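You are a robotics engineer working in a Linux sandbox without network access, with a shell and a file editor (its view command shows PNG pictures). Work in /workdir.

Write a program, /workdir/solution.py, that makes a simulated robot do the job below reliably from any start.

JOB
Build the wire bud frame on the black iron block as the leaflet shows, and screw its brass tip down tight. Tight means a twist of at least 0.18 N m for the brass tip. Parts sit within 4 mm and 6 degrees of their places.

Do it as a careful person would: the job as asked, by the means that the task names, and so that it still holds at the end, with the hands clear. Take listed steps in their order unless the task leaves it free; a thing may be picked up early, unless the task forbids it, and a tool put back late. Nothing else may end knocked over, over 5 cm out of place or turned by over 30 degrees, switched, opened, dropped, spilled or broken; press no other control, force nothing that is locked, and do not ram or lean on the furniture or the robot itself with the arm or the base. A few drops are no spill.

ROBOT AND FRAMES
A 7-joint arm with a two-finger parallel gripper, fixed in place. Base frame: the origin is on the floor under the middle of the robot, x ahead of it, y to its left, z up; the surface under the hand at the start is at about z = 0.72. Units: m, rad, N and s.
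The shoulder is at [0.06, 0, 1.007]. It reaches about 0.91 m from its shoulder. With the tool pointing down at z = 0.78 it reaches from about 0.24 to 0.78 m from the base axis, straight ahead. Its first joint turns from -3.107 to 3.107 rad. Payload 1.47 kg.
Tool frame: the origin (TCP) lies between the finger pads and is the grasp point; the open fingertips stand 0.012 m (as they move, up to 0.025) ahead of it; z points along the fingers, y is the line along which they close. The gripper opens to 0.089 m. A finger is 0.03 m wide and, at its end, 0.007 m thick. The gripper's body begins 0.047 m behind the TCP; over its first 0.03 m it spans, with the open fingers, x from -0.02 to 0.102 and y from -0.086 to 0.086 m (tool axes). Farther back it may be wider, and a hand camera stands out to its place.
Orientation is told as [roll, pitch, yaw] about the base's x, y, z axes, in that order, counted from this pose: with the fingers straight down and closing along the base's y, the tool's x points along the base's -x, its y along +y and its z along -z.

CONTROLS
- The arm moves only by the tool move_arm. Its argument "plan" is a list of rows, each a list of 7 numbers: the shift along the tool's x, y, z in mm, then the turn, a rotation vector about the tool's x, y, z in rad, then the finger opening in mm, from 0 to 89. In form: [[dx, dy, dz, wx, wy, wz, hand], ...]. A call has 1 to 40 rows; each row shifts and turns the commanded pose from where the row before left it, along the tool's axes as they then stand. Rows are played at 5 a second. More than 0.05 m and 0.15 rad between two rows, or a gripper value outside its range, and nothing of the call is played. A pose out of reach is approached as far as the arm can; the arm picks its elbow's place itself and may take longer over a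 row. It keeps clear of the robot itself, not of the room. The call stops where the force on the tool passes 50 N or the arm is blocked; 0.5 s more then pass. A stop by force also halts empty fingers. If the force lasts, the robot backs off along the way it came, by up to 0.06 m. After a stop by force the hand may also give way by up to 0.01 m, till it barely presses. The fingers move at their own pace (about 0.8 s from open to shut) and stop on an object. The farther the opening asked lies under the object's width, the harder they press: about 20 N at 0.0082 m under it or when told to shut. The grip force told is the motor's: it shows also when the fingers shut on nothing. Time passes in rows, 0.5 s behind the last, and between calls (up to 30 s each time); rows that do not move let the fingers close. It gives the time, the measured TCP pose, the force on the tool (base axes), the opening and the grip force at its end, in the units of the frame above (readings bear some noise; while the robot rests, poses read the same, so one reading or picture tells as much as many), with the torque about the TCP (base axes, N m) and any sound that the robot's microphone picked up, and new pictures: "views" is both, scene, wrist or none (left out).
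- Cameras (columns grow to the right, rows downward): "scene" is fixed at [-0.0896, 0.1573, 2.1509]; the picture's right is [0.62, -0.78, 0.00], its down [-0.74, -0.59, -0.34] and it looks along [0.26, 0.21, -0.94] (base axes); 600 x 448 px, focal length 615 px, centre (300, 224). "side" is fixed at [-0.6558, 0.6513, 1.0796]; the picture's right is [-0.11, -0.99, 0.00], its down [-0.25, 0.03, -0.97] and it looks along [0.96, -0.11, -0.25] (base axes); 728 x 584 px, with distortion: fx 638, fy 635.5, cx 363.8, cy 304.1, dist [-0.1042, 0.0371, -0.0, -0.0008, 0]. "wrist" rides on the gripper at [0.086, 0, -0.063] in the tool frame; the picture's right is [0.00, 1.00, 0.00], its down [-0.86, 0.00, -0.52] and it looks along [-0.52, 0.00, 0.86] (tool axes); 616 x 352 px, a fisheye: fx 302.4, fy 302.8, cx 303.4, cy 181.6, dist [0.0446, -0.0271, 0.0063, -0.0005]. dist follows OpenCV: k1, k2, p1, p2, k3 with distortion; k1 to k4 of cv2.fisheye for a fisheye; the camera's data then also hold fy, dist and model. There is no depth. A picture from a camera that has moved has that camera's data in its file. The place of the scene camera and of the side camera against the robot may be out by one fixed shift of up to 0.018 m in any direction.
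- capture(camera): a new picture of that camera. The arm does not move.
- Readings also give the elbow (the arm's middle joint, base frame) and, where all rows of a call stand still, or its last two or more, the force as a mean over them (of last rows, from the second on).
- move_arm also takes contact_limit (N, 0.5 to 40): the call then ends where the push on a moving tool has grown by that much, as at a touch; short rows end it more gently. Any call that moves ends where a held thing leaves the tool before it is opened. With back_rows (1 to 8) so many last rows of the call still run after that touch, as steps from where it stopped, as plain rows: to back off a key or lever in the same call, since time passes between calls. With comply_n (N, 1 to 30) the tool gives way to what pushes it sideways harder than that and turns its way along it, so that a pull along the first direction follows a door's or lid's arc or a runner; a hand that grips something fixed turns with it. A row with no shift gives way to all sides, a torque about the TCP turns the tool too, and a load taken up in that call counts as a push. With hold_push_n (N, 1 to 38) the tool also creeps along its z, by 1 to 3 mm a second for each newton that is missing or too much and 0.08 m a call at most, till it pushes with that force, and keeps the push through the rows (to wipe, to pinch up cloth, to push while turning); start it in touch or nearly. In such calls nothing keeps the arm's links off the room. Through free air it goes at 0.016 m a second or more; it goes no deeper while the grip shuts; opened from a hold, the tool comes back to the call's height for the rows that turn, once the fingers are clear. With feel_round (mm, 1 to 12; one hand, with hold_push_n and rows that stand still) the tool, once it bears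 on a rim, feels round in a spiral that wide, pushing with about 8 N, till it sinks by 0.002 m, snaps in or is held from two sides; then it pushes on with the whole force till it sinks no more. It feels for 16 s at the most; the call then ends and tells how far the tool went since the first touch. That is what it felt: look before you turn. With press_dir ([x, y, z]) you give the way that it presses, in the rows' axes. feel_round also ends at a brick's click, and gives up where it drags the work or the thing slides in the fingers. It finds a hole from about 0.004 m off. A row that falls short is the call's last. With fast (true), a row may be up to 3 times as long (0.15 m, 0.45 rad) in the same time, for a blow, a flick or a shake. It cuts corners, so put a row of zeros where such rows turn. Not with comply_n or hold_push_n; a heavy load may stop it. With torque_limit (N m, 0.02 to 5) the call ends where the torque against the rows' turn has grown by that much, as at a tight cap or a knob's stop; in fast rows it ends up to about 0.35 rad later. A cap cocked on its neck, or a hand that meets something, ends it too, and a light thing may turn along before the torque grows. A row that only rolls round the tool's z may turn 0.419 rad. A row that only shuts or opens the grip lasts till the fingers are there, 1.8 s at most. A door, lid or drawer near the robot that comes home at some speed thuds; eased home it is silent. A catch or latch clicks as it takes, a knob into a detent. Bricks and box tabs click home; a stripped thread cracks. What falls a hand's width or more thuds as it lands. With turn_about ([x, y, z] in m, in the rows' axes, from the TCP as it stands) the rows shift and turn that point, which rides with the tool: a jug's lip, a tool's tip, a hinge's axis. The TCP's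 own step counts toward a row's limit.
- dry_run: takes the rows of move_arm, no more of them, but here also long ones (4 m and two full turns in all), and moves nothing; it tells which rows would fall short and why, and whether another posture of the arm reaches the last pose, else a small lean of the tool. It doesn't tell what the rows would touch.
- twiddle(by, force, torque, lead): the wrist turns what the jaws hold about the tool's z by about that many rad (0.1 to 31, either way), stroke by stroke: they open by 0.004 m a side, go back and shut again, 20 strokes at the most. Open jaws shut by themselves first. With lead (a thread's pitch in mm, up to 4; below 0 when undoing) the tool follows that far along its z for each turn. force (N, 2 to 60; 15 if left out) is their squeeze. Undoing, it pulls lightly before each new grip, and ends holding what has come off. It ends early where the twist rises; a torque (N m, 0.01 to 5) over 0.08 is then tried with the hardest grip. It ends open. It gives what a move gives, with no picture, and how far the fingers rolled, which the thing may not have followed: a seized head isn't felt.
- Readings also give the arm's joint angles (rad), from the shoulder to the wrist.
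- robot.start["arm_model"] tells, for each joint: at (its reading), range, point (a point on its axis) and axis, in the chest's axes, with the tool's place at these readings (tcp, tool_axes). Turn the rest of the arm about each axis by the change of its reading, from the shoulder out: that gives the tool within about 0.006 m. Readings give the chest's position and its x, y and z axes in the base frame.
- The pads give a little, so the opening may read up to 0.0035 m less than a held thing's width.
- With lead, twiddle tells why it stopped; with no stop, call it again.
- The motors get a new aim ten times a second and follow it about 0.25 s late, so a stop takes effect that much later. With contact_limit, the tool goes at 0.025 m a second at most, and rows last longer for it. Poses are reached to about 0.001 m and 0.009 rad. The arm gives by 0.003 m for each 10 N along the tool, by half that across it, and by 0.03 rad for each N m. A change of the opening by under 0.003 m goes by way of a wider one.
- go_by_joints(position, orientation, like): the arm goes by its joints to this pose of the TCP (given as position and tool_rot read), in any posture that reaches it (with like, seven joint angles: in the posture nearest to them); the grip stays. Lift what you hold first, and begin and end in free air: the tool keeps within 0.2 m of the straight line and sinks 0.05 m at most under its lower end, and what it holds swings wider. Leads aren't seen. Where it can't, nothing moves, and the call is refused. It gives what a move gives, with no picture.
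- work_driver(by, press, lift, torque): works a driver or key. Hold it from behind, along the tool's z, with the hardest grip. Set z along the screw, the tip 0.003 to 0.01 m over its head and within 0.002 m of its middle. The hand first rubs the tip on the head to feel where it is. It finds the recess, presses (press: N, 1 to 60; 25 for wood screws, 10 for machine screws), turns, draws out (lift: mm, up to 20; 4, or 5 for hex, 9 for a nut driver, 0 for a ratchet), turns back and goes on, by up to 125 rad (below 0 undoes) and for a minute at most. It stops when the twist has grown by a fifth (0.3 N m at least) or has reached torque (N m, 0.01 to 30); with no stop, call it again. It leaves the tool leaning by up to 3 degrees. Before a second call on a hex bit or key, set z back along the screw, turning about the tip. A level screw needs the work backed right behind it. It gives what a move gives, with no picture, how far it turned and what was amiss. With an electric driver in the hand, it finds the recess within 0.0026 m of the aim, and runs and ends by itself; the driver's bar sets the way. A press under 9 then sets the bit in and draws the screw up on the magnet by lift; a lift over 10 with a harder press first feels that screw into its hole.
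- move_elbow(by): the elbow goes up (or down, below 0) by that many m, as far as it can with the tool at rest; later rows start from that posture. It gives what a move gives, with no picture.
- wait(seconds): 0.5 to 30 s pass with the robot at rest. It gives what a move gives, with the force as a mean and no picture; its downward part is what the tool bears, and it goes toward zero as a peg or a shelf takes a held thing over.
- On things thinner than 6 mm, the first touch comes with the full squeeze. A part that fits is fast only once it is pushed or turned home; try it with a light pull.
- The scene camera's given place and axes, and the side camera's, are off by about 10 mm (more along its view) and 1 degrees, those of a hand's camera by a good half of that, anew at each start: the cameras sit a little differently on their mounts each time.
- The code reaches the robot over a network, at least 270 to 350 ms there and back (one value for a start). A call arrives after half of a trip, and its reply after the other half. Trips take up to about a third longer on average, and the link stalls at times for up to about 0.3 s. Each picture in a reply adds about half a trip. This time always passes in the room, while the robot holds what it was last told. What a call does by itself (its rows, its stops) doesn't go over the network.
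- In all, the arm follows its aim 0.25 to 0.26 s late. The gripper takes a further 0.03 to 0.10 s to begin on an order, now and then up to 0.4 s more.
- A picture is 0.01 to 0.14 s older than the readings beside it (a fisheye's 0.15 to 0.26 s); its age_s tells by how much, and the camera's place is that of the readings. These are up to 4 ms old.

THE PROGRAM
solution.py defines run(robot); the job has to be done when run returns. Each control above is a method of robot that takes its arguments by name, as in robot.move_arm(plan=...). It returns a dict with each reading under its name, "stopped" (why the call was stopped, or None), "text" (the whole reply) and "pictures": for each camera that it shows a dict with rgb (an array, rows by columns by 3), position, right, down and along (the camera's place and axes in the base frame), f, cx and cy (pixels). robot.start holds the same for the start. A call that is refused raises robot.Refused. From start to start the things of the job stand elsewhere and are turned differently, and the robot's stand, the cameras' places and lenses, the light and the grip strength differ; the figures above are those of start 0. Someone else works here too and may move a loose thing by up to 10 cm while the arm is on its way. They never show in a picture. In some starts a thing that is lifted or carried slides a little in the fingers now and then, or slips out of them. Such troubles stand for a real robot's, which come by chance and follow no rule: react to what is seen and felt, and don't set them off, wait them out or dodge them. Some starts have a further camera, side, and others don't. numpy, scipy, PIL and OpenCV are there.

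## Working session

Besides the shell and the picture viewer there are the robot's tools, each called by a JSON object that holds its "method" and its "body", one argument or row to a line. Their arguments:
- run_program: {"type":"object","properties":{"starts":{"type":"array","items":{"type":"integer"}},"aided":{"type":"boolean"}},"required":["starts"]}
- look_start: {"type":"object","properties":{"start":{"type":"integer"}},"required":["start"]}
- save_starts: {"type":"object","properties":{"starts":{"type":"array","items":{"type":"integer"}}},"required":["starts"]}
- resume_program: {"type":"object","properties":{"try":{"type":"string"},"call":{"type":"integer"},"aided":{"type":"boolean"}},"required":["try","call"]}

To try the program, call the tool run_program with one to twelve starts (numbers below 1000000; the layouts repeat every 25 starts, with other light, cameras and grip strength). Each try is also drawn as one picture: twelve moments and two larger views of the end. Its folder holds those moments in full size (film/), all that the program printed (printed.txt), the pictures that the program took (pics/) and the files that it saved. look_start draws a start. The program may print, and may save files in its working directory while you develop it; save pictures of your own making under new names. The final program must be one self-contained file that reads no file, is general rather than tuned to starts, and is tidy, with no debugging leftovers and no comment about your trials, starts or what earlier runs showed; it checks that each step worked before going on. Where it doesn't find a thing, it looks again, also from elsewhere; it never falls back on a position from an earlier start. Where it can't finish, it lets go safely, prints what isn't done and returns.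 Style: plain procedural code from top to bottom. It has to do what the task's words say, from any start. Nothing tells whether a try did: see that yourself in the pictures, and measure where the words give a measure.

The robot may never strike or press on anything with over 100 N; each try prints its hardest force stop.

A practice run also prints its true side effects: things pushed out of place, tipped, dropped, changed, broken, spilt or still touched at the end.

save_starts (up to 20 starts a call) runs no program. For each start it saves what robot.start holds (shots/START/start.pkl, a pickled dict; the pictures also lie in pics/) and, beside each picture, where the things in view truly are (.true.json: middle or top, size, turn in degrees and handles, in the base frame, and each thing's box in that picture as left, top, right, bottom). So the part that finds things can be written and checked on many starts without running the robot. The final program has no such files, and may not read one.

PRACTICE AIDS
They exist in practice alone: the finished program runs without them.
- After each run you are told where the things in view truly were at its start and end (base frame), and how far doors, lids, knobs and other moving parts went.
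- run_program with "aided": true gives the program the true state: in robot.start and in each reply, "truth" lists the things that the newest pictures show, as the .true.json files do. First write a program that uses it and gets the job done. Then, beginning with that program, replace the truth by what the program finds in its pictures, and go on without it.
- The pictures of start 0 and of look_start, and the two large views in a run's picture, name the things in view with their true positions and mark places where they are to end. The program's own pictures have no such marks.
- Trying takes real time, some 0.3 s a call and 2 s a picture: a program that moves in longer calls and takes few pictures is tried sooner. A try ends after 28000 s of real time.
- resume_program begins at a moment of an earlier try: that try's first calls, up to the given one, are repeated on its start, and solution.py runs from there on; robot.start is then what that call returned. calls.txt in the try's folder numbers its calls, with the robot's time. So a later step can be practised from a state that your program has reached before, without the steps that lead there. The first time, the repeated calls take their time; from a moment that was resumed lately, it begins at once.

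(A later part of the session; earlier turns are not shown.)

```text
mv [ 0.6517 -0.0022  1.0192] err [-0.3 -0.5 -0.9] [ 3. -5.  2.] stop None F [-0.4, 0.5, -0.2] None T [0.01, 0.02, -0.01] gap 0.0886 0.0 t 19.2
mv [0.7227 0.0738 0.9822] err [ 0.5 -0.5 -0.9] [-1. -0.  2.] stop None F [0.1, 0.1, 0.3] None T [0.02, 0.01, -0.02] gap 0.0886 0.1 t 22.0
mv [0.6568 0.2245 1.0216] err [-1.2 -0.2  0. ] [-2. -2.  4.] stop None F [0.4, 0.7, 0.1] None T [0.01, -0.02, -0.01] gap 0.0886 0.1 t 24.4
mv [0.6362 0.3657 0.9929] err [-2.4 -0.6 -2.5] [-3. -4.  2.] stop None F [0.2, -0.5, 0.1] None T [0.01, 0.01, 0.02] gap 0.0886 0.0 t 26.4
mv [0.613  0.2318 1.    ] err [-4.   0.2 -0.5] [-5. -0.  4.] stop None F [-0.1, 1.0, 0.5] None T [0.01, 0.03, -0.03] gap 0.0886 0.1 t 28.4
mv [0.613  0.1058 1.    ] err [-0.1  2.1  0. ] [-5. -0.  4.] stop None F [0.2, -0.5, -0.2] None T [0.01, -0.01, 0.0] gap 0.0886 0.0 t 30.3
mv [ 0.603  -0.1552  1.    ] err [ 3.1 -0.5  1. ] [-5. -0.  4.] stop None F [1.2, 1.0, -0.2] None T [0.01, -0.04, 0.0] gap 0.0886 0.1 t 32.9
mv [ 0.608  -0.2812  1.    ] err [-0.3 -0.7  0.8] [-5. -0.  4.] stop None F [0.3, 0.0, -0.1] None T [-0.01, 0.02, -0.01] gap 0.0886 0.1 t 34.8
mv [ 0.608  -0.2812  1.02  ] err [ 0.4 -0.3  0.5] [-5. -0.  4.] stop None F [0.0, 0.0, 0.4] None T [0.02, -0.01, 0.01] gap 0.0886 0.0 t 36.2
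mv [ 0.6402 -0.2836  1.0219] err [-0.2  1.7  0.6] [ 0. -3.  5.] stop None F [-0.5, 1.2, 0.0] None T [0.02, -0.03, 0.01] gap 0.0886 0.1 t 37.4
mv [ 0.6174 -0.4808  1.01  ] err [ 0.6  0.2 -0.1] [-0. -3.  0.] stop None F [-0.1, 0.2, 0.5] None T [-0.01, -0.03, 0.02] gap 0.0886 0.0 t 39.8
mv [ 0.4902 -0.5663  1.    ] err [-1.7 -1.2  1.6] [ 1.  1. -1.] stop None F [-0.4, 0.5, 0.4] None T [0.0, 0.02, -0.01] gap 0.0886 0.0 t 43.5
mv [ 0.5035 -0.556   1.    ] err [-1.5 -1.1  0.7] [-6. -3.  4.] stop None F [-0.2, 0.5, -0.7] None T [-0.02, -0.02, -0.02] gap 0.0886 0.1 t 46.9
mv [ 0.5439 -0.4995  1.0012] err [-0.4  0.1  0.7] [-5.  2.  1.] stop None F [0.7, 0.5, -0.2] None T [0.0, -0.01, -0.03] gap 0.0886 0.0 t 50.3
mv [ 0.5558 -0.4877  1.0012] err [-1.4 -1.5 -0.2] [-1. -1.  0.] stop None F [0.3, 0.1, 0.3] None T [0.02, 0.0, 0.01] gap 0.0886 0.1 t 53.8
mv [ 0.5558 -0.4877  1.0012] err [-1.3 -1.4  0. ] [-3.  1.  1.] stop None F [0.2, 0.6, 0.5] [0.05, 0.27, -0.08] T [0.0, 0.02, 0.0] gap 0.0886 0.0 t 55.1

start 3: the program ran to its end; ended at 55 s after 22 calls; force stops 0; side effects: none; picture: runs/009_start3/film.png
truly, at the start (base frame, m): iron block middle [0.298, 0.452, 0.848], turned -138.0 degrees; wire rib middle [0.23, 0.587, 0.846], turned 45.0 degrees; wire rib middle [0.2, 0.616, 0.846], turned 45.0 degrees; wire rib middle [0.171, 0.646, 0.846], turned 45.0 degrees; wire rib middle [0.141, 0.676, 0.846], turned 45.0 degrees; wire rib middle [0.41, 0.385, 0.846], turned 45.0 degrees; wire rib middle [0.44, 0.355, 0.846], turned 45.0 degrees; wire rib middle [0.469, 0.325, 0.846], turned 45.0 degrees; wire rib middle [0.499, 0.295, 0.846], turned 45.0 degrees; woven wire band middle [0.064, 0.765, 0.74], turned -45.0 degrees; large twisted hoop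 middle [0.587, 0.218, 0.744], turned -45.0 degrees; small twisted hoop middle [0.064, 0.765, 0.744], turned -45.0 degrees; crown cup middle [0.507, 0.455, 0.738], turned 151.0 degrees; brass tip middle [0.763, 0.152, 0.738], turned 43.0 degrees; parts board middle [0.127, 0.701, 0.733], turned -45.0 degrees
truly, at the end (base frame, m): iron block middle [0.298, 0.452, 0.848], turned -138.0 degrees; wire rib middle [0.23, 0.587, 0.846], turned 45.0 degrees; wire rib middle [0.2, 0.616, 0.846], turned 45.0 degrees; wire rib middle [0.171, 0.646, 0.846], turned 45.0 degrees; wire rib middle [0.141, 0.676, 0.846], turned 45.0 degrees; wire rib middle [0.41, 0.385, 0.846], turned 45.0 degrees; wire rib middle [0.44, 0.355, 0.846], turned 45.0 degrees; wire rib middle [0.469, 0.325, 0.846], turned 45.0 degrees; wire rib middle [0.499, 0.295, 0.846], turned 45.0 degrees; woven wire band middle [0.064, 0.765, 0.74], turned -45.0 degrees; large twisted hoop middle [0.587, 0.218, 0.744], turned -45.0 degrees; small twisted hoop middle [0.064, 0.765, 0.744], turned -45.0 degrees; crown cup middle [0.507, 0.455, 0.738], turned 151.0 degrees; brass tip middle [0.763, 0.152, 0.738], turned 43.0 degrees; wire S-hook middle [0.7, 0.36, 0.722], turned 120.0 degrees; small coil of binding wire middle [0.876, 0.34, 0.733], turned 57.0 degrees
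truly, parts that move: long hooked wire end middle turns from 0 (shut) to 178 (open) degrees: 0 at the start, 0 to 0 on the way, 0 at the end
 0.2 t 8.1
mv [0.3222 0.4566 1.0192] err [-0.4  0.5  1.7] [ 4.  7. -9.] stop None F [-0.4, -0.3, -0.2] None T [0.02, 0.02, -0.03] gap 0.0889 0.0 t 11.1
mv [0.3001 0.4765 1.0192] err [-0.1 -0.   1. ] [-7.  5. -7.] stop None F [0.7, 0.3, 0.0] None T [0.01, 0.01, 0.01] gap 0.0889 0.0 t 14.2
mv [0.2734 0.4534 1.0192] err [ 0.7 -0.6  0.3] [-5. -5. -4.] stop None F [0.1, 0.0, 0.0] None T [-0.03, 0.01, 0.0] gap 0.0889 0.1 t 17.6
mv [0.2458 0.5704 0.9753] err [-0.4 -1.1  0.6] [-4. -3. -3.] stop None F [0.3, 0.7, 0.5] None T [0.0, 0.01, 0.01] gap 0.0889 0.1 t 20.5
mv [0.1679 0.6634 1.0213] err [-1.3 -0.8  0.6] [-5.  3. -4.] stop None F [0.4, 1.2, 0.0] None T [-0.03, 0.02, -0.03] gap 0.0889 0.2 t 23.5
mv [0.0617 0.7295 0.986 ] err [-2.4 -2.4 -1.5] [-3.  4. -6.] stop None F [-0.4, -1.2, 0.1] None T [-0.02, -0.01, 0.0] gap 0.0889 0.0 t 25.5
mv [0.1325 0.6675 1.    ] err [-0.7 -3.8 -2.6] [-1.  5. -6.] stop None F [-0.3, 0.0, 0.3] None T [0.02, 0.0, 0.01] gap 0.0889 0.1 t 27.1
mv [0.2215 0.5785 1.    ] err [ 0.9 -3.2 -0.6] [  0.   7. -10.] stop None F [-0.8, -0.6, 0.3] None T [0.01, 0.02, -0.01] gap 0.0889 0.1 t 29.0
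mv [0.4015 0.3765 1.    ] err [3.8 1.2 3.1] [-2.  5. -5.] stop None F [-0.1, 0.9, -0.7] None T [0.0, -0.02, 0.01] gap 0.0889 0.1 t 31.6
mv [0.4905 0.2865 1.    ] err [0.6 1.3 3.4] [ 0.  5. -5.] stop None F [0.5, 0.9, 0.3] None T [-0.01, 0.05, -0.01] gap 0.0889 0.1 t 33.4
mv [0.4905 0.2865 1.02  ] err [0.3 1.1 2.4] [-2.  7. -5.] stop None F [0.4, -0.9, 0.8] None T [0.01, -0.02, -0.04] gap 0.0889 0.1 t 34.9
mv [0.5407 0.3132 1.0203] err [-0.8  3.4  1.6] [-2.  5. -5.] stop None F [0.3, -0.3, -0.9] None T [0.0, 0.0, 0.04] gap 0.0889 0.0 t 36.3
mv [0.7027 0.1435 1.0167] err [4.2 2.1 2.5] [-1.  9. -6.] stop None F [-0.2, 0.2, -0.6] None T [0.01, -0.03, -0.04] gap 0.0889 0.0 t 38.7
mv [0.5187 0.4549 1.0008] err [-0.5  2.5 -0.2] [ 0.  5. -7.] stop None F [0.1, -0.3, 0.4] None T [-0.04, 0.0, 0.02] gap 0.0889 0.1 t 41.6
mv [0.5067 0.4667 1.0008] err [0.9 2.4 2.6] [-7.  2. -9.] stop None F [-0.7, 0.2, 0.6] None T [0.0, 0.04, -0.02] gap 0.0889 0.0 t 45.0
mv [0.7343 0.1372 1.    ] err [1.  3.8 2.6] [ 3.  0. -4.] stop None F [0.5, -1.3, -1.0] None T [0.0, -0.02, 0.0] gap 0.0889 0.1 t 49.3
mv [0.7307 0.1536 1.    ] err [2.  3.7 2.8] [-1.  3. -6.] stop None F [-0.5, 0.6, 0.4] None T [0.0, 0.02, 0.01] gap 0.0889 0.0 t 52.7
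mv [0.7307 0.1536 1.    ] err [2.  3.7 2.8] [-2.  3. -4.] stop None F [-0.1, 0.1, -0.4] [-0.09, 0.16, -0.12] T [0.01, -0.02, 0.02] gap 0.0889 0.0 t 54.1

start 5: the program ran to its end; ended at 55 s after 22 calls; force stops 0; side effects: none; picture: runs/009_start5/film.png
truly, at the start (base frame, m): iron block middle [0.632, 0.023, 0.848], turned -1.0 degrees; wire rib middle [0.668, 0.157, 0.846], turned 3.0 degrees; wire rib middle [0.665, 0.199, 0.846], turned 3.0 degrees; wire rib middle [0.663, 0.241, 0.846], turned 3.0 degrees; wire rib middle [0.66, 0.283, 0.846], turned 3.0 degrees; wire rib middle [0.665, -0.115, 0.846], turned 1.0 degrees; wire rib middle [0.666, -0.157, 0.846], turned 1.0 degrees; wire rib middle [0.666, -0.199, 0.846], turned 1.0 degrees; wire rib middle [0.667, -0.241, 0.846], turned 1.0 degrees; woven wire band middle [0.661, 0.401, 0.74], turned -87.0 degrees; large twisted hoop middle [0.676, -0.358, 0.744], turned -89.0 degrees; small twisted hoop middle [0.661, 0.401, 0.744], turned -87.0 degrees; crown cup middle [0.769, -0.118, 0.74], turned 49.0 degrees; brass tip middle [0.59, -0.134, 0.747], turned 97.0 degrees; parts board middle [0.675, -0.278, 0.733], turned -89.0 degrees
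truly, at the end (base frame, m): iron block middle [0.632, 0.023, 0.848], turned -1.0 degrees; wire rib middle [0.668, 0.157, 0.846], turned 3.0 degrees; wire rib middle [0.665, 0.199, 0.846], turned 3.0 degrees; wire rib middle [0.663, 0.241, 0.846], turned 3.0 degrees; wire rib middle [0.66, 0.283, 0.846], turned 3.0 degrees; wire rib middle [0.665, -0.115, 0.846], turned 1.0 degrees; wire rib middle [0.666, -0.157, 0.846], turned 1.0 degrees; wire rib middle [0.666, -0.199, 0.846], turned 1.0 degrees; wire rib middle [0.667, -0.241, 0.846], turned 1.0 degrees; woven wire band middle [0.661, 0.401, 0.74], turned -87.0 degrees; large twisted hoop middle [0.676, -0.358, 0.744], turned -89.0 degrees; small twisted hoop middle [0.661, 0.401, 0.744], turned -87.0 degrees; crown cup middle [0.769, -0.118, 0.74], turned 49.0 degrees; brass tip middle [0.59, -0.134, 0.747], turned 97.0 degrees; parts board middle [0.675, -0.278, 0.733], turned -89.0 degrees; wire S-hook middle [0.86, -0.26, 0.722], turned 25.0 degrees
92] err [0.2 1.  0.6] [ 2. -2. -1.] stop None F [-0.5, -0.4, -1.0] None T [0.0, 0.0, 0.01] gap 0.089 0.0 t 12.4
mv [0.6543 0.0335 1.0192] err [-0.3  1.2  1.9] [ 4.  2. -4.] stop None F [-0.7, 0.7, -0.1] None T [0.03, 0.01, 0.01] gap 0.089 0.0 t 15.4
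mv [0.6209 0.0449 1.0192] err [-0.2  0.7  1.3] [-3. -2. -3.] stop None F [0.8, -0.1, -0.2] None T [0.02, 0.01, -0.01] gap 0.089 0.1 t 18.8
mv [0.7083 0.1275 0.9753] err [-0.5  0.5  0.3] [ 4. -0. -5.] stop None F [-0.3, -0.9, -0.3] None T [0.04, -0.02, 0.01] gap 0.089 0.1 t 21.5
mv [0.6746 0.2706 1.0221] err [-0.5  1.   2. ] [ 8.  2. -2.] stop None F [-0.4, 0.1, -1.6] None T [0.0, 0.0, -0.01] gap 0.089 0.1 t 24.1
mv [0.6441 0.4028 0.9911] err [-1.5 -0.2  0.5] [ 3.  5. -3.] stop None F [-0.4, -0.5, 0.0] None T [0.01, 0.01, 0.01] gap 0.089 0.0 t 25.9
mv [0.648  0.2826 1.    ] err [-2.1  1.9  1.2] [ 5.  5. -4.] stop None F [-0.1, -0.3, 0.3] None T [-0.01, 0.0, 0.01] gap 0.089 0.1 t 27.8
mv [0.656  0.1566 1.    ] err [-0.5  1.6  1.4] [ 5.  5. -4.] stop None F [-0.3, -0.7, 0.1] None T [0.01, -0.01, 0.04] gap 0.089 0.0 t 29.7
mv [ 0.653  -0.1154  1.    ] err [1.9 0.8 0.6] [ 5.  5. -4.] stop None F [-0.1, 0.4, 0.5] None T [-0.03, 0.0, 0.02] gap 0.089 0.0 t 32.2
mv [ 0.655  -0.2414  1.    ] err [ 1.9  2.6 -2.3] [ 5.  5. -4.] stop None F [-0.2, -0.4, 0.4] None T [-0.01, 0.0, -0.01] gap 0.089 0.1 t 34.7
mv [ 0.655  -0.2414  1.02  ] err [ 1.4  1.5 -1.9] [ 5.  5. -4.] stop None F [-0.9, 0.3, -0.3] None T [0.03, 0.01, -0.01] gap 0.089 0.0 t 36.8
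mv [ 0.6815 -0.2461  1.022 ] err [ 0.3  2.5 -0.7] [ 6.  2. -2.] stop None F [0.2, 0.9, -1.2] None T [-0.03, -0.03, -0.02] gap 0.089 0.1 t 38.0
mv [ 0.6489 -0.4377  1.0075] err [ 0.5  0.3 -2.4] [ 6.  1. -3.] stop None F [0.0, 0.2, 0.2] None T [0.0, 0.0, -0.01] gap 0.089 0.1 t 40.1
mv [ 0.7368 -0.1212  1.001 ] err [ 0.6  1.7 -0. ] [ 2. -7. -2.] stop None F [0.1, -0.6, 0.2] None T [-0.04, 0.02, 0.04] gap 0.089 0.1 t 43.0
mv [ 0.7396 -0.1046  1.001 ] err [1.1 0.8 0.4] [ 5.  2. -2.] stop None F [-0.1, -0.5, -0.1] None T [0.02, 0.0, 0.01] gap 0.089 0.0 t 46.4
mv [ 0.5959 -0.1441  1.0098] err [ 0.6 -0.3  1.2] [ 3. -5. -1.] stop None F [-0.1, -0.7, -0.2] None T [-0.02, 0.02, 0.02] gap 0.089 0.1 t 49.9
mv [ 0.6    -0.1279  1.0098] err [ 1.9 -0.3 -0.2] [ 3.  3. -3.] stop None F [0.4, 0.0, 0.3] None T [0.0, -0.01, 0.01] gap 0.089 0.0 t 53.3
mv [ 0.6    -0.1279  1.0098] err [ 1.9 -0.2 -0.2] [ 3.  3. -3.] stop None F [0.5, -0.2, -0.3] [-0.08, 0.09, -0.3] T [0.0, 0.02, -0.01] gap 0.089 0.1 t 54.6

start 6: the program ran to its end; ended at 55 s after 22 calls; force stops 0; side effects: none; picture: runs/009_start6/film.png
truly, at the start (base frame, m): iron block middle [0.518, 0.4, 0.848], turned -32.0 degrees; wire rib middle [0.395, 0.477, 0.846], turned 47.0 degrees; wire rib middle [0.365, 0.506, 0.846], turned 47.0 degrees; wire rib middle [0.334, 0.535, 0.846], turned 47.0 degrees; wire rib middle [0.303, 0.564, 0.846], turned 47.0 degrees; wire rib middle [0.596, 0.258, 0.846], turned 46.0 degrees; wire rib middle [0.626, 0.229, 0.846], turned 46.0 degrees; wire rib middle [0.656, 0.2, 0.846], turned 46.0 degrees; wire rib middle [0.686, 0.17, 0.846], turned 46.0 degrees; woven wire band middle [0.223, 0.65, 0.74], turned -43.0 degrees; large twisted hoop middle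 [0.775, 0.095, 0.744], turned -44.0 degrees; small twisted hoop middle [0.223, 0.65, 0.744], turned -43.0 degrees; crown cup middle [0.464, 0.26, 0.731], turned 168.0 degrees; brass tip middle [0.731, 0.315, 0.733], turned 139.0 degrees; parts board middle [0.289, 0.588, 0.733], turned -43.0 degrees; long piece of binding wire middle [0.505, 0.568, 0.721]
truly, at the end (base frame, m): iron block middle [0.518, 0.4, 0.848], turned -32.0 degrees; wire rib middle [0.395, 0.477, 0.846], turned 47.0 degrees; wire rib middle [0.365, 0.506, 0.846], turned 47.0 degrees; wire rib middle [0.334, 0.535, 0.846], turned 47.0 degrees; wire rib middle [0.303, 0.564, 0.846], turned 47.0 degrees; wire rib middle [0.596, 0.258, 0.846], turned 46.0 degrees; wire rib middle [0.626, 0.229, 0.846], turned 46.0 degrees; wire rib middle [0.656, 0.2, 0.846], turned 46.0 degrees; wire rib middle [0.686, 0.17, 0.846], turned 46.0 degrees; woven wire band middle [0.223, 0.65, 0.74], turned -43.0 degrees; large twisted hoop middle [0.775, 0.095, 0.744], turned -44.0 degrees; small twisted hoop middle [0.223, 0.65, 0.744], turned -43.0 degrees; crown cup middle [0.464, 0.26, 0.731], turned 168.0 degrees; brass tip middle [0.731, 0.315, 0.733], turned 139.0 degrees; wire S-hook middle [0.827, 0.318, 0.722], turned 70.0 degrees; parts board middle [0.718, 0.151, 0.733], turned -44.0 degrees
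t 9.5
mv [0.5422 0.3955 1.0192] err [0.2 0.9 1.2] [-2.  5. -3.] stop None F [0.6, 0.9, 0.2] None T [0.01, 0.0, -0.01] gap 0.0888 0.2 t 12.6
mv [0.5288 0.4221 1.0192] err [-0.9  1.3  0.8] [-5.  0. -1.] stop None F [0.1, -0.5, 0.1] None T [-0.03, -0.01, -0.02] gap 0.0888 0.1 t 15.6
mv [0.4956 0.4101 1.0192] err [-0.9  0.9  1.1] [-2. -9. -4.] stop None F [0.2, 0.2, -0.6] None T [-0.04, 0.01, 0.04] gap 0.0888 0.0 t 19.0
mv [0.4947 0.5141 0.9822] err [-1.4  0.9 -0.7] [-4. -1.  1.] stop None F [0.2, -0.6, 0.0] None T [0.02, 0.0, 0.03] gap 0.0888 0.1 t 21.8
mv [0.3283 0.5798 1.0216] err [ 0.4 -2.5 -0.7] [-7.  5. -2.] stop None F [0.1, 1.1, -0.5] None T [-0.04, -0.02, 0.01] gap 0.0888 0.1 t 24.2
mv [0.213  0.6641 0.9929] err [-1.2 -1.   1.6] [-8.  2. -0.] stop None F [-0.5, 0.5, -0.8] None T [0.02, -0.02, 0.03] gap 0.0888 0.1 t 26.2
mv [0.2947 0.5553 1.    ] err [0.8 2.3 2.3] [-5.  0. -4.] stop None F [-0.7, -0.5, 0.8] None T [0.0, -0.01, 0.02] gap 0.0888 0.0 t 28.1
mv [0.3867 0.4683 1.    ] err [4.1 2.7 3.9] [-5.  0. -4.] stop None F [0.3, 0.1, -0.1] None T [0.0, -0.03, 0.01] gap 0.0888 0.1 t 30.1
mv [0.5877 0.2493 1.    ] err [0.8 2.9 2.7] [-5.  0. -4.] stop None F [-0.1, -0.8, -1.0] None T [0.01, 0.02, 0.03] gap 0.0888 0.0 t 32.9
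mv [0.6777 0.1613 1.    ] err [ 1.1 -1.   1.4] [-5.  0. -4.] stop None F [-0.1, 0.4, -0.6] None T [-0.04, 0.0, -0.02] gap 0.0888 0.1 t 34.9
mv [0.6777 0.1613 1.02  ] err [1.4 0.4 2.2] [-5.  0. -4.] stop None F [-0.5, -0.4, 0.0] None T [-0.01, -0.01, 0.0] gap 0.0888 0.1 t 36.3
mv [0.6994 0.1821 1.0218] err [0.5 0.1 2. ] [-6. -1. -1.] stop None F [-0.1, 0.3, 1.1] None T [-0.02, -0.01, -0.02] gap 0.0888 0.0 t 37.6
mv [0.8113 0.0301 1.0061] err [-0.2  0.3 -0.8] [-1.  1. -3.] stop None F [-0.5, -0.3, 1.0] None T [-0.02, 0.01, -0.01] gap 0.0888 0.1 t 39.8
mv [0.4754 0.2574 1.    ] err [-1.3  0.   2.2] [2. 4. 0.] stop None F [0.7, -1.4, 1.4] None T [0.04, 0.0, 0.05] gap 0.0888 0.1 t 42.8
mv [0.4663 0.2715 1.    ] err [2.3 0.4 1.3] [-5. -0.  1.] stop None F [0.1, 0.4, -0.5] None T [-0.05, 0.0, 0.0] gap 0.0888 0.1 t 46.2
mv [0.6945 0.2886 1.    ] err [0.3 0.1 1.3] [-8.  4. -0.] stop None F [0.0, 0.4, -0.1] None T [-0.01, -0.01, 0.01] gap 0.0888 0.1 t 49.9
mv [0.6874 0.3038 1.    ] err [ 1.4 -0.4  0.9] [-3. -0. -5.] stop None F [-0.3, 0.6, -0.4] None T [0.01, 0.02, 0.0] gap 0.0888 0.1 t 53.3
mv [0.6874 0.3038 1.    ] err [ 1.4 -0.4  1.1] [-3. -0. -3.] stop None F [0.2, -1.0, -0.3] [-0.18, -0.22, 0.08] T [-0.03, 0.01, 0.01] gap 0.0888 0.0 t 54.8

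start 7: the program ran to its end; ended at 55 s after 22 calls; force stops 0; side effects: none; picture: runs/009_start7/film.png
truly, at the start (base frame, m): iron block middle [0.656, -0.031, 0.848], turned -96.0 degrees; wire rib middle [0.621, 0.106, 0.846], turned 0.0 degrees; wire rib middle [0.621, 0.148, 0.846], turned 0.0 degrees; wire rib middle [0.621, 0.19, 0.846], turned 0.0 degrees; wire rib middle [0.621, 0.232, 0.846], turned 0.0 degrees; wire rib middle [0.621, -0.168, 0.846], turned 0.0 degrees; wire rib middle [0.621, -0.21, 0.846], turned 0.0 degrees; wire rib middle [0.621, -0.252, 0.846], turned 0.0 degrees; wire rib middle [0.621, -0.294, 0.846], turned 0.0 degrees; woven wire band middle [0.629, 0.35, 0.74], turned -90.0 degrees; large twisted hoop middle [0.629, -0.41, 0.744], turned -90.0 degrees; small twisted hoop middle [0.629, 0.35, 0.744], turned -90.0 degrees; crown cup middle [0.599, -0.588, 0.731], turned 56.0 degrees; brass tip middle [0.591, -0.513, 0.747], turned 5.0 degrees; parts board middle [0.629, -0.33, 0.733], turned -90.0 degrees
truly, at the end (base frame, m): iron block middle [0.656, -0.031, 0.848], turned -96.0 degrees; wire rib middle [0.621, 0.106, 0.846], turned 0.0 degrees; wire rib middle [0.621, 0.148, 0.846], turned 0.0 degrees; wire rib middle [0.621, 0.19, 0.846], turned 0.0 degrees; wire rib middle [0.621, 0.232, 0.846], turned 0.0 degrees; wire rib middle [0.621, -0.168, 0.846], turned 0.0 degrees; wire rib middle [0.621, -0.21, 0.846], turned 0.0 degrees; wire rib middle [0.621, -0.252, 0.846], turned 0.0 degrees; wire rib middle [0.621, -0.294, 0.846], turned 0.0 degrees; woven wire band middle [0.629, 0.35, 0.74], turned -90.0 degrees; large twisted hoop middle [0.629, -0.41, 0.744], turned -90.0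 degrees; small twisted hoop middle [0.629, 0.35, 0.744], turned -90.0 degrees; crown cup middle [0.599, -0.588, 0.731], turned 56.0 degrees; brass tip middle [0.591, -0.513, 0.747], turned 5.0 degrees; parts board middle [0.629, -0.33, 0.733], turned -90.0 degrees; wire S-hook middle [0.8, -0.39, 0.722], turned 75.0 degrees
truly, parts that move: long hooked wire end middle turns from 0 (shut) to 178 (open) degrees: 0 at the start, 0 to 0 on the way, 0 at the end
0.9 -0.9] [ 5. -5. -0.] stop None F [0.3, 0.6, 0.0] None T [0.01, -0.03, 0.01] gap 0.0889 0.0 t 12.2
mv [ 0.6791 -0.0226  1.0192] err [-0.4 -0.7 -0.8] [ 5. -5.  3.] stop None F [0.0, 0.2, 0.7] None T [0.0, 0.01, 0.0] gap 0.0889 0.1 t 15.2
mv [ 0.6469 -0.0081  1.0192] err [ 0.3 -0.3 -0.5] [-0.  2.  5.] stop None F [0.9, 0.4, -0.3] None T [-0.02, 0.01, 0.01] gap 0.0889 0.0 t 18.5
mv [0.7302 0.0666 0.9791] err [-0.9 -1.2 -1.9] [4. 2. 0.] stop None F [-0.3, 0.0, -0.4] None T [-0.04, -0.02, 0.04] gap 0.0889 0.1 t 21.4
mv [0.6507 0.2248 1.0215] err [-0.7 -0.  -0.1] [ 7. -2.  5.] stop None F [0.5, 0.3, -0.3] None T [-0.02, 0.01, 0.02] gap 0.0889 0.0 t 23.8
mv [0.6328 0.3662 0.9928] err [ 2.6 -2.3  2. ] [ 3. -4. -0.] stop None F [-0.5, 1.3, 0.5] None T [0.0, -0.02, -0.03] gap 0.0889 0.2 t 26.5
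mv [0.609 0.232 1.   ] err [ 0.8  0.4 -0.5] [ 9. -5. -2.] stop None F [-0.8, 0.1, -0.2] None T [-0.01, -0.04, -0.01] gap 0.0889 0.1 t 29.0
mv [0.609 0.106 1.   ] err [-1.   1.1  0.9] [ 5. -2.  2.] stop None F [-0.9, 0.1, 0.1] None T [-0.03, -0.02, 0.01] gap 0.0889 0.0 t 30.8
mv [ 0.609 -0.168  1.   ] err [ 0.4 -2.  -2.1] [ 7. -4.  2.] stop None F [0.4, 0.0, 0.9] None T [0.01, 0.05, -0.03] gap 0.0889 0.0 t 33.2
mv [ 0.609 -0.294  1.   ] err [-0.9 -1.2 -0.3] [ 5. -3.  2.] stop None F [0.1, 0.3, 0.5] None T [0.01, 0.0, 0.01] gap 0.0889 0.1 t 35.0
mv [ 0.609 -0.294  1.02 ] err [ 0.2  0.2 -0.3] [ 5. -1. -0.] stop None F [0.5, 0.5, -0.5] None T [0.01, 0.0, 0.04] gap 0.0889 0.0 t 36.4
mv [ 0.6392 -0.2967  1.0219] err [ 0.1  0.4 -2. ] [ 4. -6.  1.] stop None F [-0.4, 1.5, 0.0] None T [0.0, 0.02, -0.02] gap 0.0889 0.0 t 37.6
mv [ 0.6129 -0.4935  1.01  ] err [-2.2 -2.  -3.2] [ 7. -8. -0.] stop None F [-0.1, 0.3, -1.8] None T [-0.01, 0.02, 0.02] gap 0.0889 0.0 t 39.7
mv [ 0.5456 -0.5422  1.    ] err [-1.4 -0.1 -3.8] [-6. -6.  4.] stop None F [-0.6, -0.5, -0.8] None T [0.01, -0.02, 0.03] gap 0.0889 0.0 t 43.3
mv [ 0.558  -0.5308  1.    ] err [-0.9  0.1 -4. ] [ 4. -4.  4.] stop None F [-0.9, -0.5, 0.7] None T [-0.02, 0.01, 0.03] gap 0.0889 0.1 t 46.6
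mv [ 0.5534 -0.4883  1.0062] err [-1.6  0.5 -4. ] [-5. -8.  2.] stop None F [0.0, 0.6, 1.1] None T [-0.02, -0.01, 0.03] gap 0.0889 0.0 t 50.0
mv [ 0.565  -0.4762  1.0062] err [-1.9  0.1 -3.9] [10. -5.  3.] stop None F [-0.6, -0.3, 0.0] None T [0.05, 0.01, -0.03] gap 0.0889 0.1 t 53.4
mv [ 0.565  -0.4762  1.0062] err [-1.9  0.2 -3.2] [10. -3.  3.] stop None F [-1.2, -0.1, 0.5] [0.28, 0.04, -0.05] T [-0.02, -0.02, -0.01] gap 0.0889 0.0 t 54.8

start 8: the program ran to its end; ended at 55 s after 22 calls; force stops 0; side effects: none; picture: runs/009_start8/film.png
truly, at the start (base frame, m): iron block middle [0.561, 0.388, 0.848], turned -47.0 degrees; wire rib middle [0.419, 0.432, 0.846], turned 42.0 degrees; wire rib middle [0.391, 0.463, 0.846], turned 42.0 degrees; wire rib middle [0.363, 0.494, 0.846], turned 42.0 degrees; wire rib middle [0.335, 0.525, 0.846], turned 42.0 degrees; wire rib middle [0.628, 0.25, 0.846], turned 45.0 degrees; wire rib middle [0.658, 0.22, 0.846], turned 45.0 degrees; wire rib middle [0.688, 0.191, 0.846], turned 45.0 degrees; wire rib middle [0.717, 0.161, 0.846], turned 45.0 degrees; woven wire band middle [0.261, 0.618, 0.74], turned -48.0 degrees; large twisted hoop middle [0.805, 0.084, 0.744], turned -45.0 degrees; small twisted hoop middle [0.261, 0.618, 0.744], turned -48.0 degrees; crown cup middle [0.539, 0.215, 0.736], turned 118.0 degrees; brass tip middle [0.882, -0.057, 0.738], turned 109.0 degrees; parts board middle [0.322, 0.551, 0.733], turned -48.0 degrees
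truly, at the end (base frame, m): iron block middle [0.561, 0.388, 0.848], turned -47.0 degrees; wire rib middle [0.419, 0.432, 0.846], turned 42.0 degrees; wire rib middle [0.391, 0.463, 0.846], turned 42.0 degrees; wire rib middle [0.363, 0.494, 0.846], turned 42.0 degrees; wire rib middle [0.335, 0.525, 0.846], turned 42.0 degrees; wire rib middle [0.628, 0.25, 0.846], turned 45.0 degrees; wire rib middle [0.658, 0.22, 0.846], turned 45.0 degrees; wire rib middle [0.688, 0.191, 0.846], turned 45.0 degrees; wire rib middle [0.717, 0.161, 0.846], turned 45.0 degrees; woven wire band middle [0.261, 0.618, 0.74], turned -48.0 degrees; large twisted hoop middle [0.805, 0.084, 0.744], turned -45.0 degrees; small twisted hoop middle [0.261, 0.618, 0.744], turned -48.0 degrees; crown cup middle [0.539, 0.215, 0.736], turned 118.0 degrees; brass tip middle [0.882, -0.057, 0.738], turned 109.0 degrees; parts board middle [0.749, 0.141, 0.733], turned -45.0 degrees; wire S-hook middle [0.912, 0.219, 0.722], turned 120.0 degrees
39 1.0196] err [ 0.4 -0.6 -1.8] [-7.  2.  1.] stop None F [-0.6, 0.4, 0.6] None T [-0.01, -0.03, -0.01] gap 0.0885 0.1 t 12.2
mv [0.5624 0.4012 1.02  ] err [ 0.6  0.  -0.7] [-4. -4.  2.] stop None F [0.2, 0.2, 0.3] None T [0.0, 0.02, 0.02] gap 0.0885 0.0 t 15.2
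mv [0.5392 0.3994 1.0192] err [ 0.8 -0.8 -0.4] [ 5. -5. -1.] stop None F [0.0, 0.1, -0.1] None T [-0.04, 0.03, 0.03] gap 0.0885 0.1 t 18.6
mv [0.5352 0.4962 0.9848] err [ 0.2 -0.3 -2.2] [ 5. -7. -5.] stop None F [-0.5, -0.5, 0.2] None T [-0.01, -0.02, -0.02] gap 0.0885 0.0 t 21.4
mv [0.3687 0.5548 1.0203] err [-0.3 -0.3 -0.4] [-5. -4. -4.] stop None F [-0.6, -0.3, 1.2] None T [0.02, -0.01, 0.0] gap 0.0885 0.0 t 23.8
mv [0.2514 0.6327 0.9929] err [-1.1 -1.4 -2.5] [-4. -2. -0.] stop None F [0.7, -0.1, 0.3] None T [-0.03, -0.01, -0.02] gap 0.0885 0.1 t 25.7
mv [0.3263 0.5167 1.    ] err [ 0.6 -0.7 -2.2] [-4. -2. -3.] stop None F [0.2, 0.2, -0.2] None T [-0.01, 0.04, 0.03] gap 0.0885 0.1 t 27.7
mv [0.4103 0.4237 1.    ] err [-2.6  1.2 -0.4] [-4. -2. -3.] stop None F [-0.1, 0.7, 0.4] None T [-0.05, 0.01, -0.01] gap 0.0885 0.1 t 29.5
mv [0.6193 0.2417 1.    ] err [-2.3  2.2  4. ] [-4. -2. -3.] stop None F [0.8, 0.4, 0.6] None T [0.0, -0.01, 0.04] gap 0.0885 0.0 t 32.1
mv [0.7083 0.1527 1.    ] err [-2.9  0.4  1.9] [-5. -7. -0.] stop None F [-0.5, 0.1, -0.6] None T [0.02, 0.03, 0.01] gap 0.0885 0.1 t 34.1
mv [0.7083 0.1527 1.02  ] err [-2.   0.3  2.2] [-5. -7. -1.] stop None F [0.4, 0.3, -0.4] None T [-0.03, -0.01, 0.01] gap 0.0885 0.1 t 35.5
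mv [0.7207 0.171  1.0216] err [-0.7 -0.3  1.6] [-4. -5.  1.] stop None F [-0.4, 0.2, -0.4] None T [0.01, 0.0, 0.01] gap 0.0885 0.0 t 37.0
mv [0.8246 0.0141 1.0027] err [ 2.5 -1.7  1.9] [-1. -5. -7.] stop None F [0.0, -0.2, -0.1] None T [0.01, 0.01, -0.01] gap 0.0885 0.1 t 39.1
mv [0.5499 0.2107 1.    ] err [-0.6  0.6  1.6] [-8.  4.  1.] stop None F [0.0, 1.0, -0.6] None T [-0.01, 0.0, 0.03] gap 0.0885 0.2 t 42.1
mv [0.543 0.226 1.   ] err [ 0.6 -0.9 -0.5] [-5. -7. -3.] stop None F [-1.3, 0.6, 0.1] None T [0.01, 0.01, 0.03] gap 0.0885 0.1 t 45.5
mv [ 0.7992 -0.0597  1.    ] err [0.  1.8 0.9] [-9. -1. -5.] stop None F [-0.2, 0.5, 0.6] None T [0.0, -0.07, -0.01] gap 0.0885 0.0 t 49.8
mv [ 0.8003 -0.0429  1.    ] err [0.8 0.7 2.3] [-2. -7. -2.] stop None F [0.1, 0.2, 0.5] None T [0.01, -0.01, -0.01] gap 0.0885 0.1 t 53.2
mv [ 0.8003 -0.0429  1.    ] err [0.8 0.6 2.5] [-2. -7. -1.] stop None F [0.3, 0.3, -0.3] [0.22, -0.12, 0.27] T [0.01, 0.0, -0.03] gap 0.0885 0.1 t 54.7

start 9: the program ran to its end; ended at 56 s after 22 calls; force stops 0; side effects: none; picture: runs/009_start9/film.png
truly, at the start (base frame, m): iron block middle [0.393, 0.474, 0.848], turned -38.0 degrees; wire rib middle [0.276, 0.584, 0.846], turned 46.0 degrees; wire rib middle [0.246, 0.614, 0.846], turned 46.0 degrees; wire rib middle [0.215, 0.643, 0.846], turned 46.0 degrees; wire rib middle [0.185, 0.672, 0.846], turned 46.0 degrees; wire rib middle [0.487, 0.391, 0.846], turned 45.0 degrees; wire rib middle [0.517, 0.362, 0.846], turned 45.0 degrees; wire rib middle [0.546, 0.332, 0.846], turned 45.0 degrees; wire rib middle [0.576, 0.302, 0.846], turned 45.0 degrees; woven wire band middle [0.106, 0.759, 0.74], turned -44.0 degrees; large twisted hoop middle [0.664, 0.225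, 0.744], turned -45.0 degrees; small twisted hoop middle [0.106, 0.759, 0.744], turned -44.0 degrees; crown cup middle [0.519, 0.198, 0.735], turned 129.0 degrees; brass tip middle [0.567, 0.141, 0.738], turned 134.0 degrees; parts board middle [0.607, 0.282, 0.733], turned -45.0 degrees
truly, at the end (base frame, m): iron block middle [0.393, 0.474, 0.848], turned -38.0 degrees; wire rib middle [0.276, 0.584, 0.846], turned 46.0 degrees; wire rib middle [0.246, 0.614, 0.846], turned 46.0 degrees; wire rib middle [0.215, 0.643, 0.846], turned 46.0 degrees; wire rib middle [0.185, 0.672, 0.846], turned 46.0 degrees; wire rib middle [0.487, 0.391, 0.846], turned 45.0 degrees; wire rib middle [0.517, 0.362, 0.846], turned 45.0 degrees; wire rib middle [0.546, 0.332, 0.846], turned 45.0 degrees; wire rib middle [0.576, 0.302, 0.846], turned 45.0 degrees; woven wire band middle [0.106, 0.759, 0.74], turned -44.0 degrees; large twisted hoop middle [0.664, 0.225, 0.744], turned -45.0 degrees; small twisted hoop middle [0.106, 0.759, 0.744], turned -44.0 degrees; crown cup middle [0.519, 0.198, 0.735], turned 129.0 degrees; brass tip middle [0.567, 0.141, 0.738], turned 134.0 degrees; parts board middle [0.607, 0.282, 0.733], turned -45.0 degrees; wire S-hook middle [0.771, 0.36, 0.722], turned 120.0 degrees
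truly, parts that move: long hooked wire end middle turns from 0 (shut) to 178 (open) degrees: 0 at the start, 0 to 0 on the way, 0 at the end
err [-0.3 -0.5 -1.1] [-4. -1. -2.] stop None F [0.2, 0.2, -0.9] None T [-0.02, -0.02, 0.05] gap 0.0887 0.0 t 12.5
mv [0.3982 0.4981 1.0192] err [-0.2 -0.1 -1.5] [ 2. -0. -1.] stop None F [-0.1, 0.1, 0.3] None T [-0.02, 0.02, 0.01] gap 0.0887 0.1 t 15.5
mv [0.3688 0.4785 1.0192] err [-0.5 -0.7 -1.5] [ 2. -2. -0.] stop None F [-0.6, 0.0, 0.1] None T [-0.01, -0.01, 0.04] gap 0.0887 0.1 t 18.9
mv [0.3498 0.5887 0.9791] err [-0.9 -0.9 -3.4] [ 6. -5. -2.] stop None F [-0.7, -0.2, -0.5] None T [-0.02, 0.0, -0.03] gap 0.0887 0.0 t 21.8
mv [0.2079 0.6587 1.0215] err [-0.4 -0.1 -0.6] [-1. -8.  2.] stop None F [-0.9, 0.0, 0.0] None T [-0.01, -0.01, 0.02] gap 0.0887 0.0 t 24.6
mv [0.0994 0.7234 0.9863] err [ 0.5 -1.9 -1.4] [-1. -6.  2.] stop None F [-0.2, 0.7, 0.1] None T [-0.03, -0.01, 0.01] gap 0.0887 0.0 t 26.6
mv [0.1766 0.6634 1.    ] err [ 2.1 -1.4 -0.2] [-1. -5. -1.] stop None F [-0.2, 0.1, -0.1] None T [-0.03, 0.03, 0.0] gap 0.0887 0.0 t 28.4
mv [0.2676 0.5754 1.    ] err [-1.3 -1.9 -2.9] [ 3. -2. -3.] stop None F [-0.9, -0.3, 1.0] None T [0.0, 0.02, -0.01] gap 0.0887 0.0 t 30.3
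mv [0.4786 0.3824 1.    ] err [-2.3 -2.6  1.5] [ 4. -3.  2.] stop None F [-0.7, 0.4, 0.3] None T [-0.01, 0.0, -0.01] gap 0.0887 0.1 t 32.9
mv [0.5676 0.2934 1.    ] err [ 0.2 -3.6 -1.9] [ 4. -3. -0.] stop None F [0.2, 0.1, 0.1] None T [-0.02, -0.02, -0.02] gap 0.0887 0.1 t 34.9
mv [0.5676 0.2934 1.02  ] err [-0.4 -1.9 -1.2] [ 4. -3. -0.] stop None F [-0.3, 0.2, 0.0] None T [-0.02, 0.03, -0.02] gap 0.0887 0.0 t 36.3
mv [0.6169 0.3198 1.0203] err [-0.7 -1.1 -2.5] [ 4. -5. -0.] stop None F [-0.9, -0.1, 0.1] None T [0.02, 0.04, -0.02] gap 0.0887 0.0 t 37.8
mv [0.7399 0.1452 1.0157] err [ 0.1 -0.4 -2.1] [ 2. -7. -3.] stop None F [0.3, 0.1, 0.8] None T [-0.02, 0.01, 0.03] gap 0.0887 0.1 t 40.1
mv [0.5298 0.1935 1.    ] err [-0.5 -0.6 -1.8] [-4. -2. -1.] stop None F [-0.1, 0.4, -0.2] None T [-0.01, -0.01, 0.02] gap 0.0887 0.1 t 43.1
mv [0.5232 0.2089 1.    ] err [-1.  -0.7 -0.1] [ 2. -4. -4.] stop None F [0.0, 1.1, 0.1] None T [0.01, 0.03, 0.02] gap 0.0887 0.1 t 46.5
mv [0.5771 0.1351 1.0008] err [-0.6 -1.8 -1. ] [-2. -4. -2.] stop None F [-0.3, 0.4, -0.6] None T [0.03, 0.03, 0.0] gap 0.0887 0.1 t 50.1
mv [0.5726 0.1513 1.0008] err [-0.3 -2.3 -0.6] [ 3. -2. -2.] stop None F [0.7, 0.4, 0.7] None T [-0.01, -0.02, 0.02] gap 0.0887 0.0 t 53.6
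mv [0.5726 0.1513 1.0008] err [-0.3 -2.3 -0.6] [ 3. -2. -0.] stop None F [0.3, -0.2, -1.5] [-0.13, 0.16, -0.1] T [-0.01, -0.01, 0.01] gap 0.0887 0.0 t 55.0

start 12: the program ran to its end; ended at 57 s after 22 calls; force stops 0; side effects: none; picture: runs/009_start12/film.png
truly, at the start (base frame, m): iron block middle [0.572, 0.298, 0.848], turned -143.0 degrees; wire rib middle [0.417, 0.383, 0.846], turned 44.0 degrees; wire rib middle [0.387, 0.413, 0.846], turned 44.0 degrees; wire rib middle [0.358, 0.443, 0.846], turned 44.0 degrees; wire rib middle [0.329, 0.473, 0.846], turned 44.0 degrees; wire rib middle [0.628, 0.179, 0.846], turned 45.0 degrees; wire rib middle [0.658, 0.149, 0.846], turned 45.0 degrees; wire rib middle [0.688, 0.12, 0.846], turned 45.0 degrees; wire rib middle [0.717, 0.09, 0.846], turned 45.0 degrees; woven wire band middle [0.252, 0.563, 0.74], turned -46.0 degrees; large twisted hoop middle [0.805, 0.013, 0.744], turned -45.0 degrees; small twisted hoop middle [0.252, 0.563, 0.744], turned -46.0 degrees; crown cup middle [0.573, 0.071, 0.735], turned -4.0 degrees; brass tip middle [0.907, -0.136, 0.738], turned 64.0 degrees; parts board middle [0.315, 0.499, 0.733], turned -46.0 degrees
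truly, at the end (base frame, m): iron block middle [0.572, 0.298, 0.848], turned -143.0 degrees; wire rib middle [0.417, 0.383, 0.846], turned 44.0 degrees; wire rib middle [0.387, 0.413, 0.846], turned 44.0 degrees; wire rib middle [0.358, 0.443, 0.846], turned 44.0 degrees; wire rib middle [0.329, 0.473, 0.846], turned 44.0 degrees; wire rib middle [0.628, 0.179, 0.846], turned 45.0 degrees; wire rib middle [0.658, 0.149, 0.846], turned 45.0 degrees; wire rib middle [0.688, 0.12, 0.846], turned 45.0 degrees; wire rib middle [0.717, 0.09, 0.846], turned 45.0 degrees; woven wire band middle [0.252, 0.563, 0.74], turned -46.0 degrees; large twisted hoop middle [0.805, 0.013, 0.744], turned -45.0 degrees; small twisted hoop middle [0.252, 0.563, 0.744], turned -46.0 degrees; crown cup middle [0.573, 0.071, 0.735], turned -4.0 degrees; brass tip middle [0.907, -0.136, 0.738], turned 64.0 degrees; parts board middle [0.749, 0.07, 0.733], turned -45.0 degrees; wire S-hook middle [0.912, 0.148, 0.722], turned 120.0 degrees
 gap 0.089 0.1 t 9.2
mv [0.5949 0.289  1.0192] err [ 0.2  0.7 -0.3] [-1.  7. -4.] stop None F [0.0, 0.1, 0.7] None T [-0.01, -0.02, -0.02] gap 0.089 0.1 t 12.1
mv [0.5868 0.3177 1.0192] err [0.  0.4 0.1] [-7.  1. -4.] stop None F [-0.5, -0.6, 0.7] None T [-0.01, -0.03, 0.0] gap 0.089 0.0 t 15.1
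mv [0.5519 0.3122 1.0192] err [ 0.4 -0.1  0.8] [ 3. -3. -3.] stop None F [-0.5, -0.9, -0.3] None T [0.04, 0.0, -0.03] gap 0.089 0.0 t 18.5
mv [0.5807 0.4203 0.9791] err [-0.7  0.6 -2.2] [-3. -3. -4.] stop None F [0.1, -0.5, -0.5] None T [0.0, 0.0, -0.01] gap 0.089 0.2 t 21.2
mv [0.3608 0.5017 1.0203] err [ 0.2 -0.8 -1.5] [-7.  2. -7.] stop None F [-0.2, 1.2, 0.3] None T [0.0, -0.02, 0.0] gap 0.089 0.0 t 24.1
mv [0.2484 0.6016 0.992 ] err [-0.5  0.6 -1.5] [-5.  0. -5.] stop None F [-0.3, -0.1, -0.6] None T [-0.01, -0.03, 0.01] gap 0.089 0.0 t 26.1
mv [0.3204 0.4646 1.    ] err [-0.   0.8 -1.1] [-3.  0. -5.] stop None F [0.1, -0.6, 0.7] None T [-0.01, -0.01, 0.0] gap 0.089 0.0 t 28.2
mv [0.4084 0.3746 1.    ] err [ 1.4  1.6 -0.2] [-3.  0. -5.] stop None F [0.7, 0.0, -0.4] None T [0.03, 0.02, 0.02] gap 0.089 0.1 t 30.1
mv [0.6194 0.1706 1.    ] err [ 1.2  0.9 -1. ] [-3.  0. -5.] stop None F [0.3, -0.5, -0.9] None T [0.02, -0.02, 0.0] gap 0.089 0.1 t 33.3
mv [0.7084 0.0816 1.    ] err [2.9 1.3 0.3] [-3.  0. -5.] stop None F [0.1, 0.1, -0.1] None T [0.0, -0.02, 0.03] gap 0.089 0.1 t 35.0
mv [0.7084 0.0816 1.02  ] err [3.2 1.6 0.4] [-3.  0. -5.] stop None F [0.2, -0.9, 0.4] None T [0.01, 0.0, -0.01] gap 0.089 0.0 t 37.1
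mv [0.7183 0.1034 1.0213] err [1.4 1.4 0.5] [-4. -5. -6.] stop None F [0.1, 0.3, 0.1] None T [0.0, -0.01, 0.0] gap 0.089 0.0 t 38.5
mv [ 0.8269 -0.0447  1.0011] err [ 0.8  3.2 -0.8] [-2. -5. -5.] stop None F [-0.3, 0.1, 0.6] None T [-0.01, 0.01, 0.03] gap 0.089 0.1 t 40.5
mv [0.5822 0.0638 1.    ] err [0.9 1.6 0.5] [ 0.  0. -6.] stop None F [-0.3, 0.0, 0.1] None T [0.01, 0.02, 0.0] gap 0.089 0.0 t 43.9
mv [0.5799 0.0804 1.    ] err [1.8 0.7 1. ] [-2.  0. -7.] stop None F [0.4, -0.4, 0.1] None T [-0.03, 0.01, 0.02] gap 0.089 0.1 t 47.2
mv [ 0.8121 -0.1293  1.    ] err [2.7 1.9 1.1] [ 0. -0. -6.] stop None F [0.7, 1.1, -0.4] None T [-0.03, 0.01, 0.0] gap 0.089 0.1 t 51.3
mv [ 0.8147 -0.1127  1.    ] err [2.1 1.4 1.5] [-2. -0. -2.] stop None F [-0.1, -0.4, -0.5] None T [-0.02, 0.0, -0.01] gap 0.089 0.1 t 54.7
mv [ 0.8147 -0.1127  1.    ] err [2.1 1.3 1.6] [-2. -0. -1.] stop None F [0.7, 0.0, -0.1] [0.07, -0.14, -0.19] T [0.0, -0.04, 0.0] gap 0.089 0.1 t 56.1

start 13: the program ran to its end; ended at 57 s after 22 calls; force stops 0; side effects: none; picture: runs/009_start13/film.png
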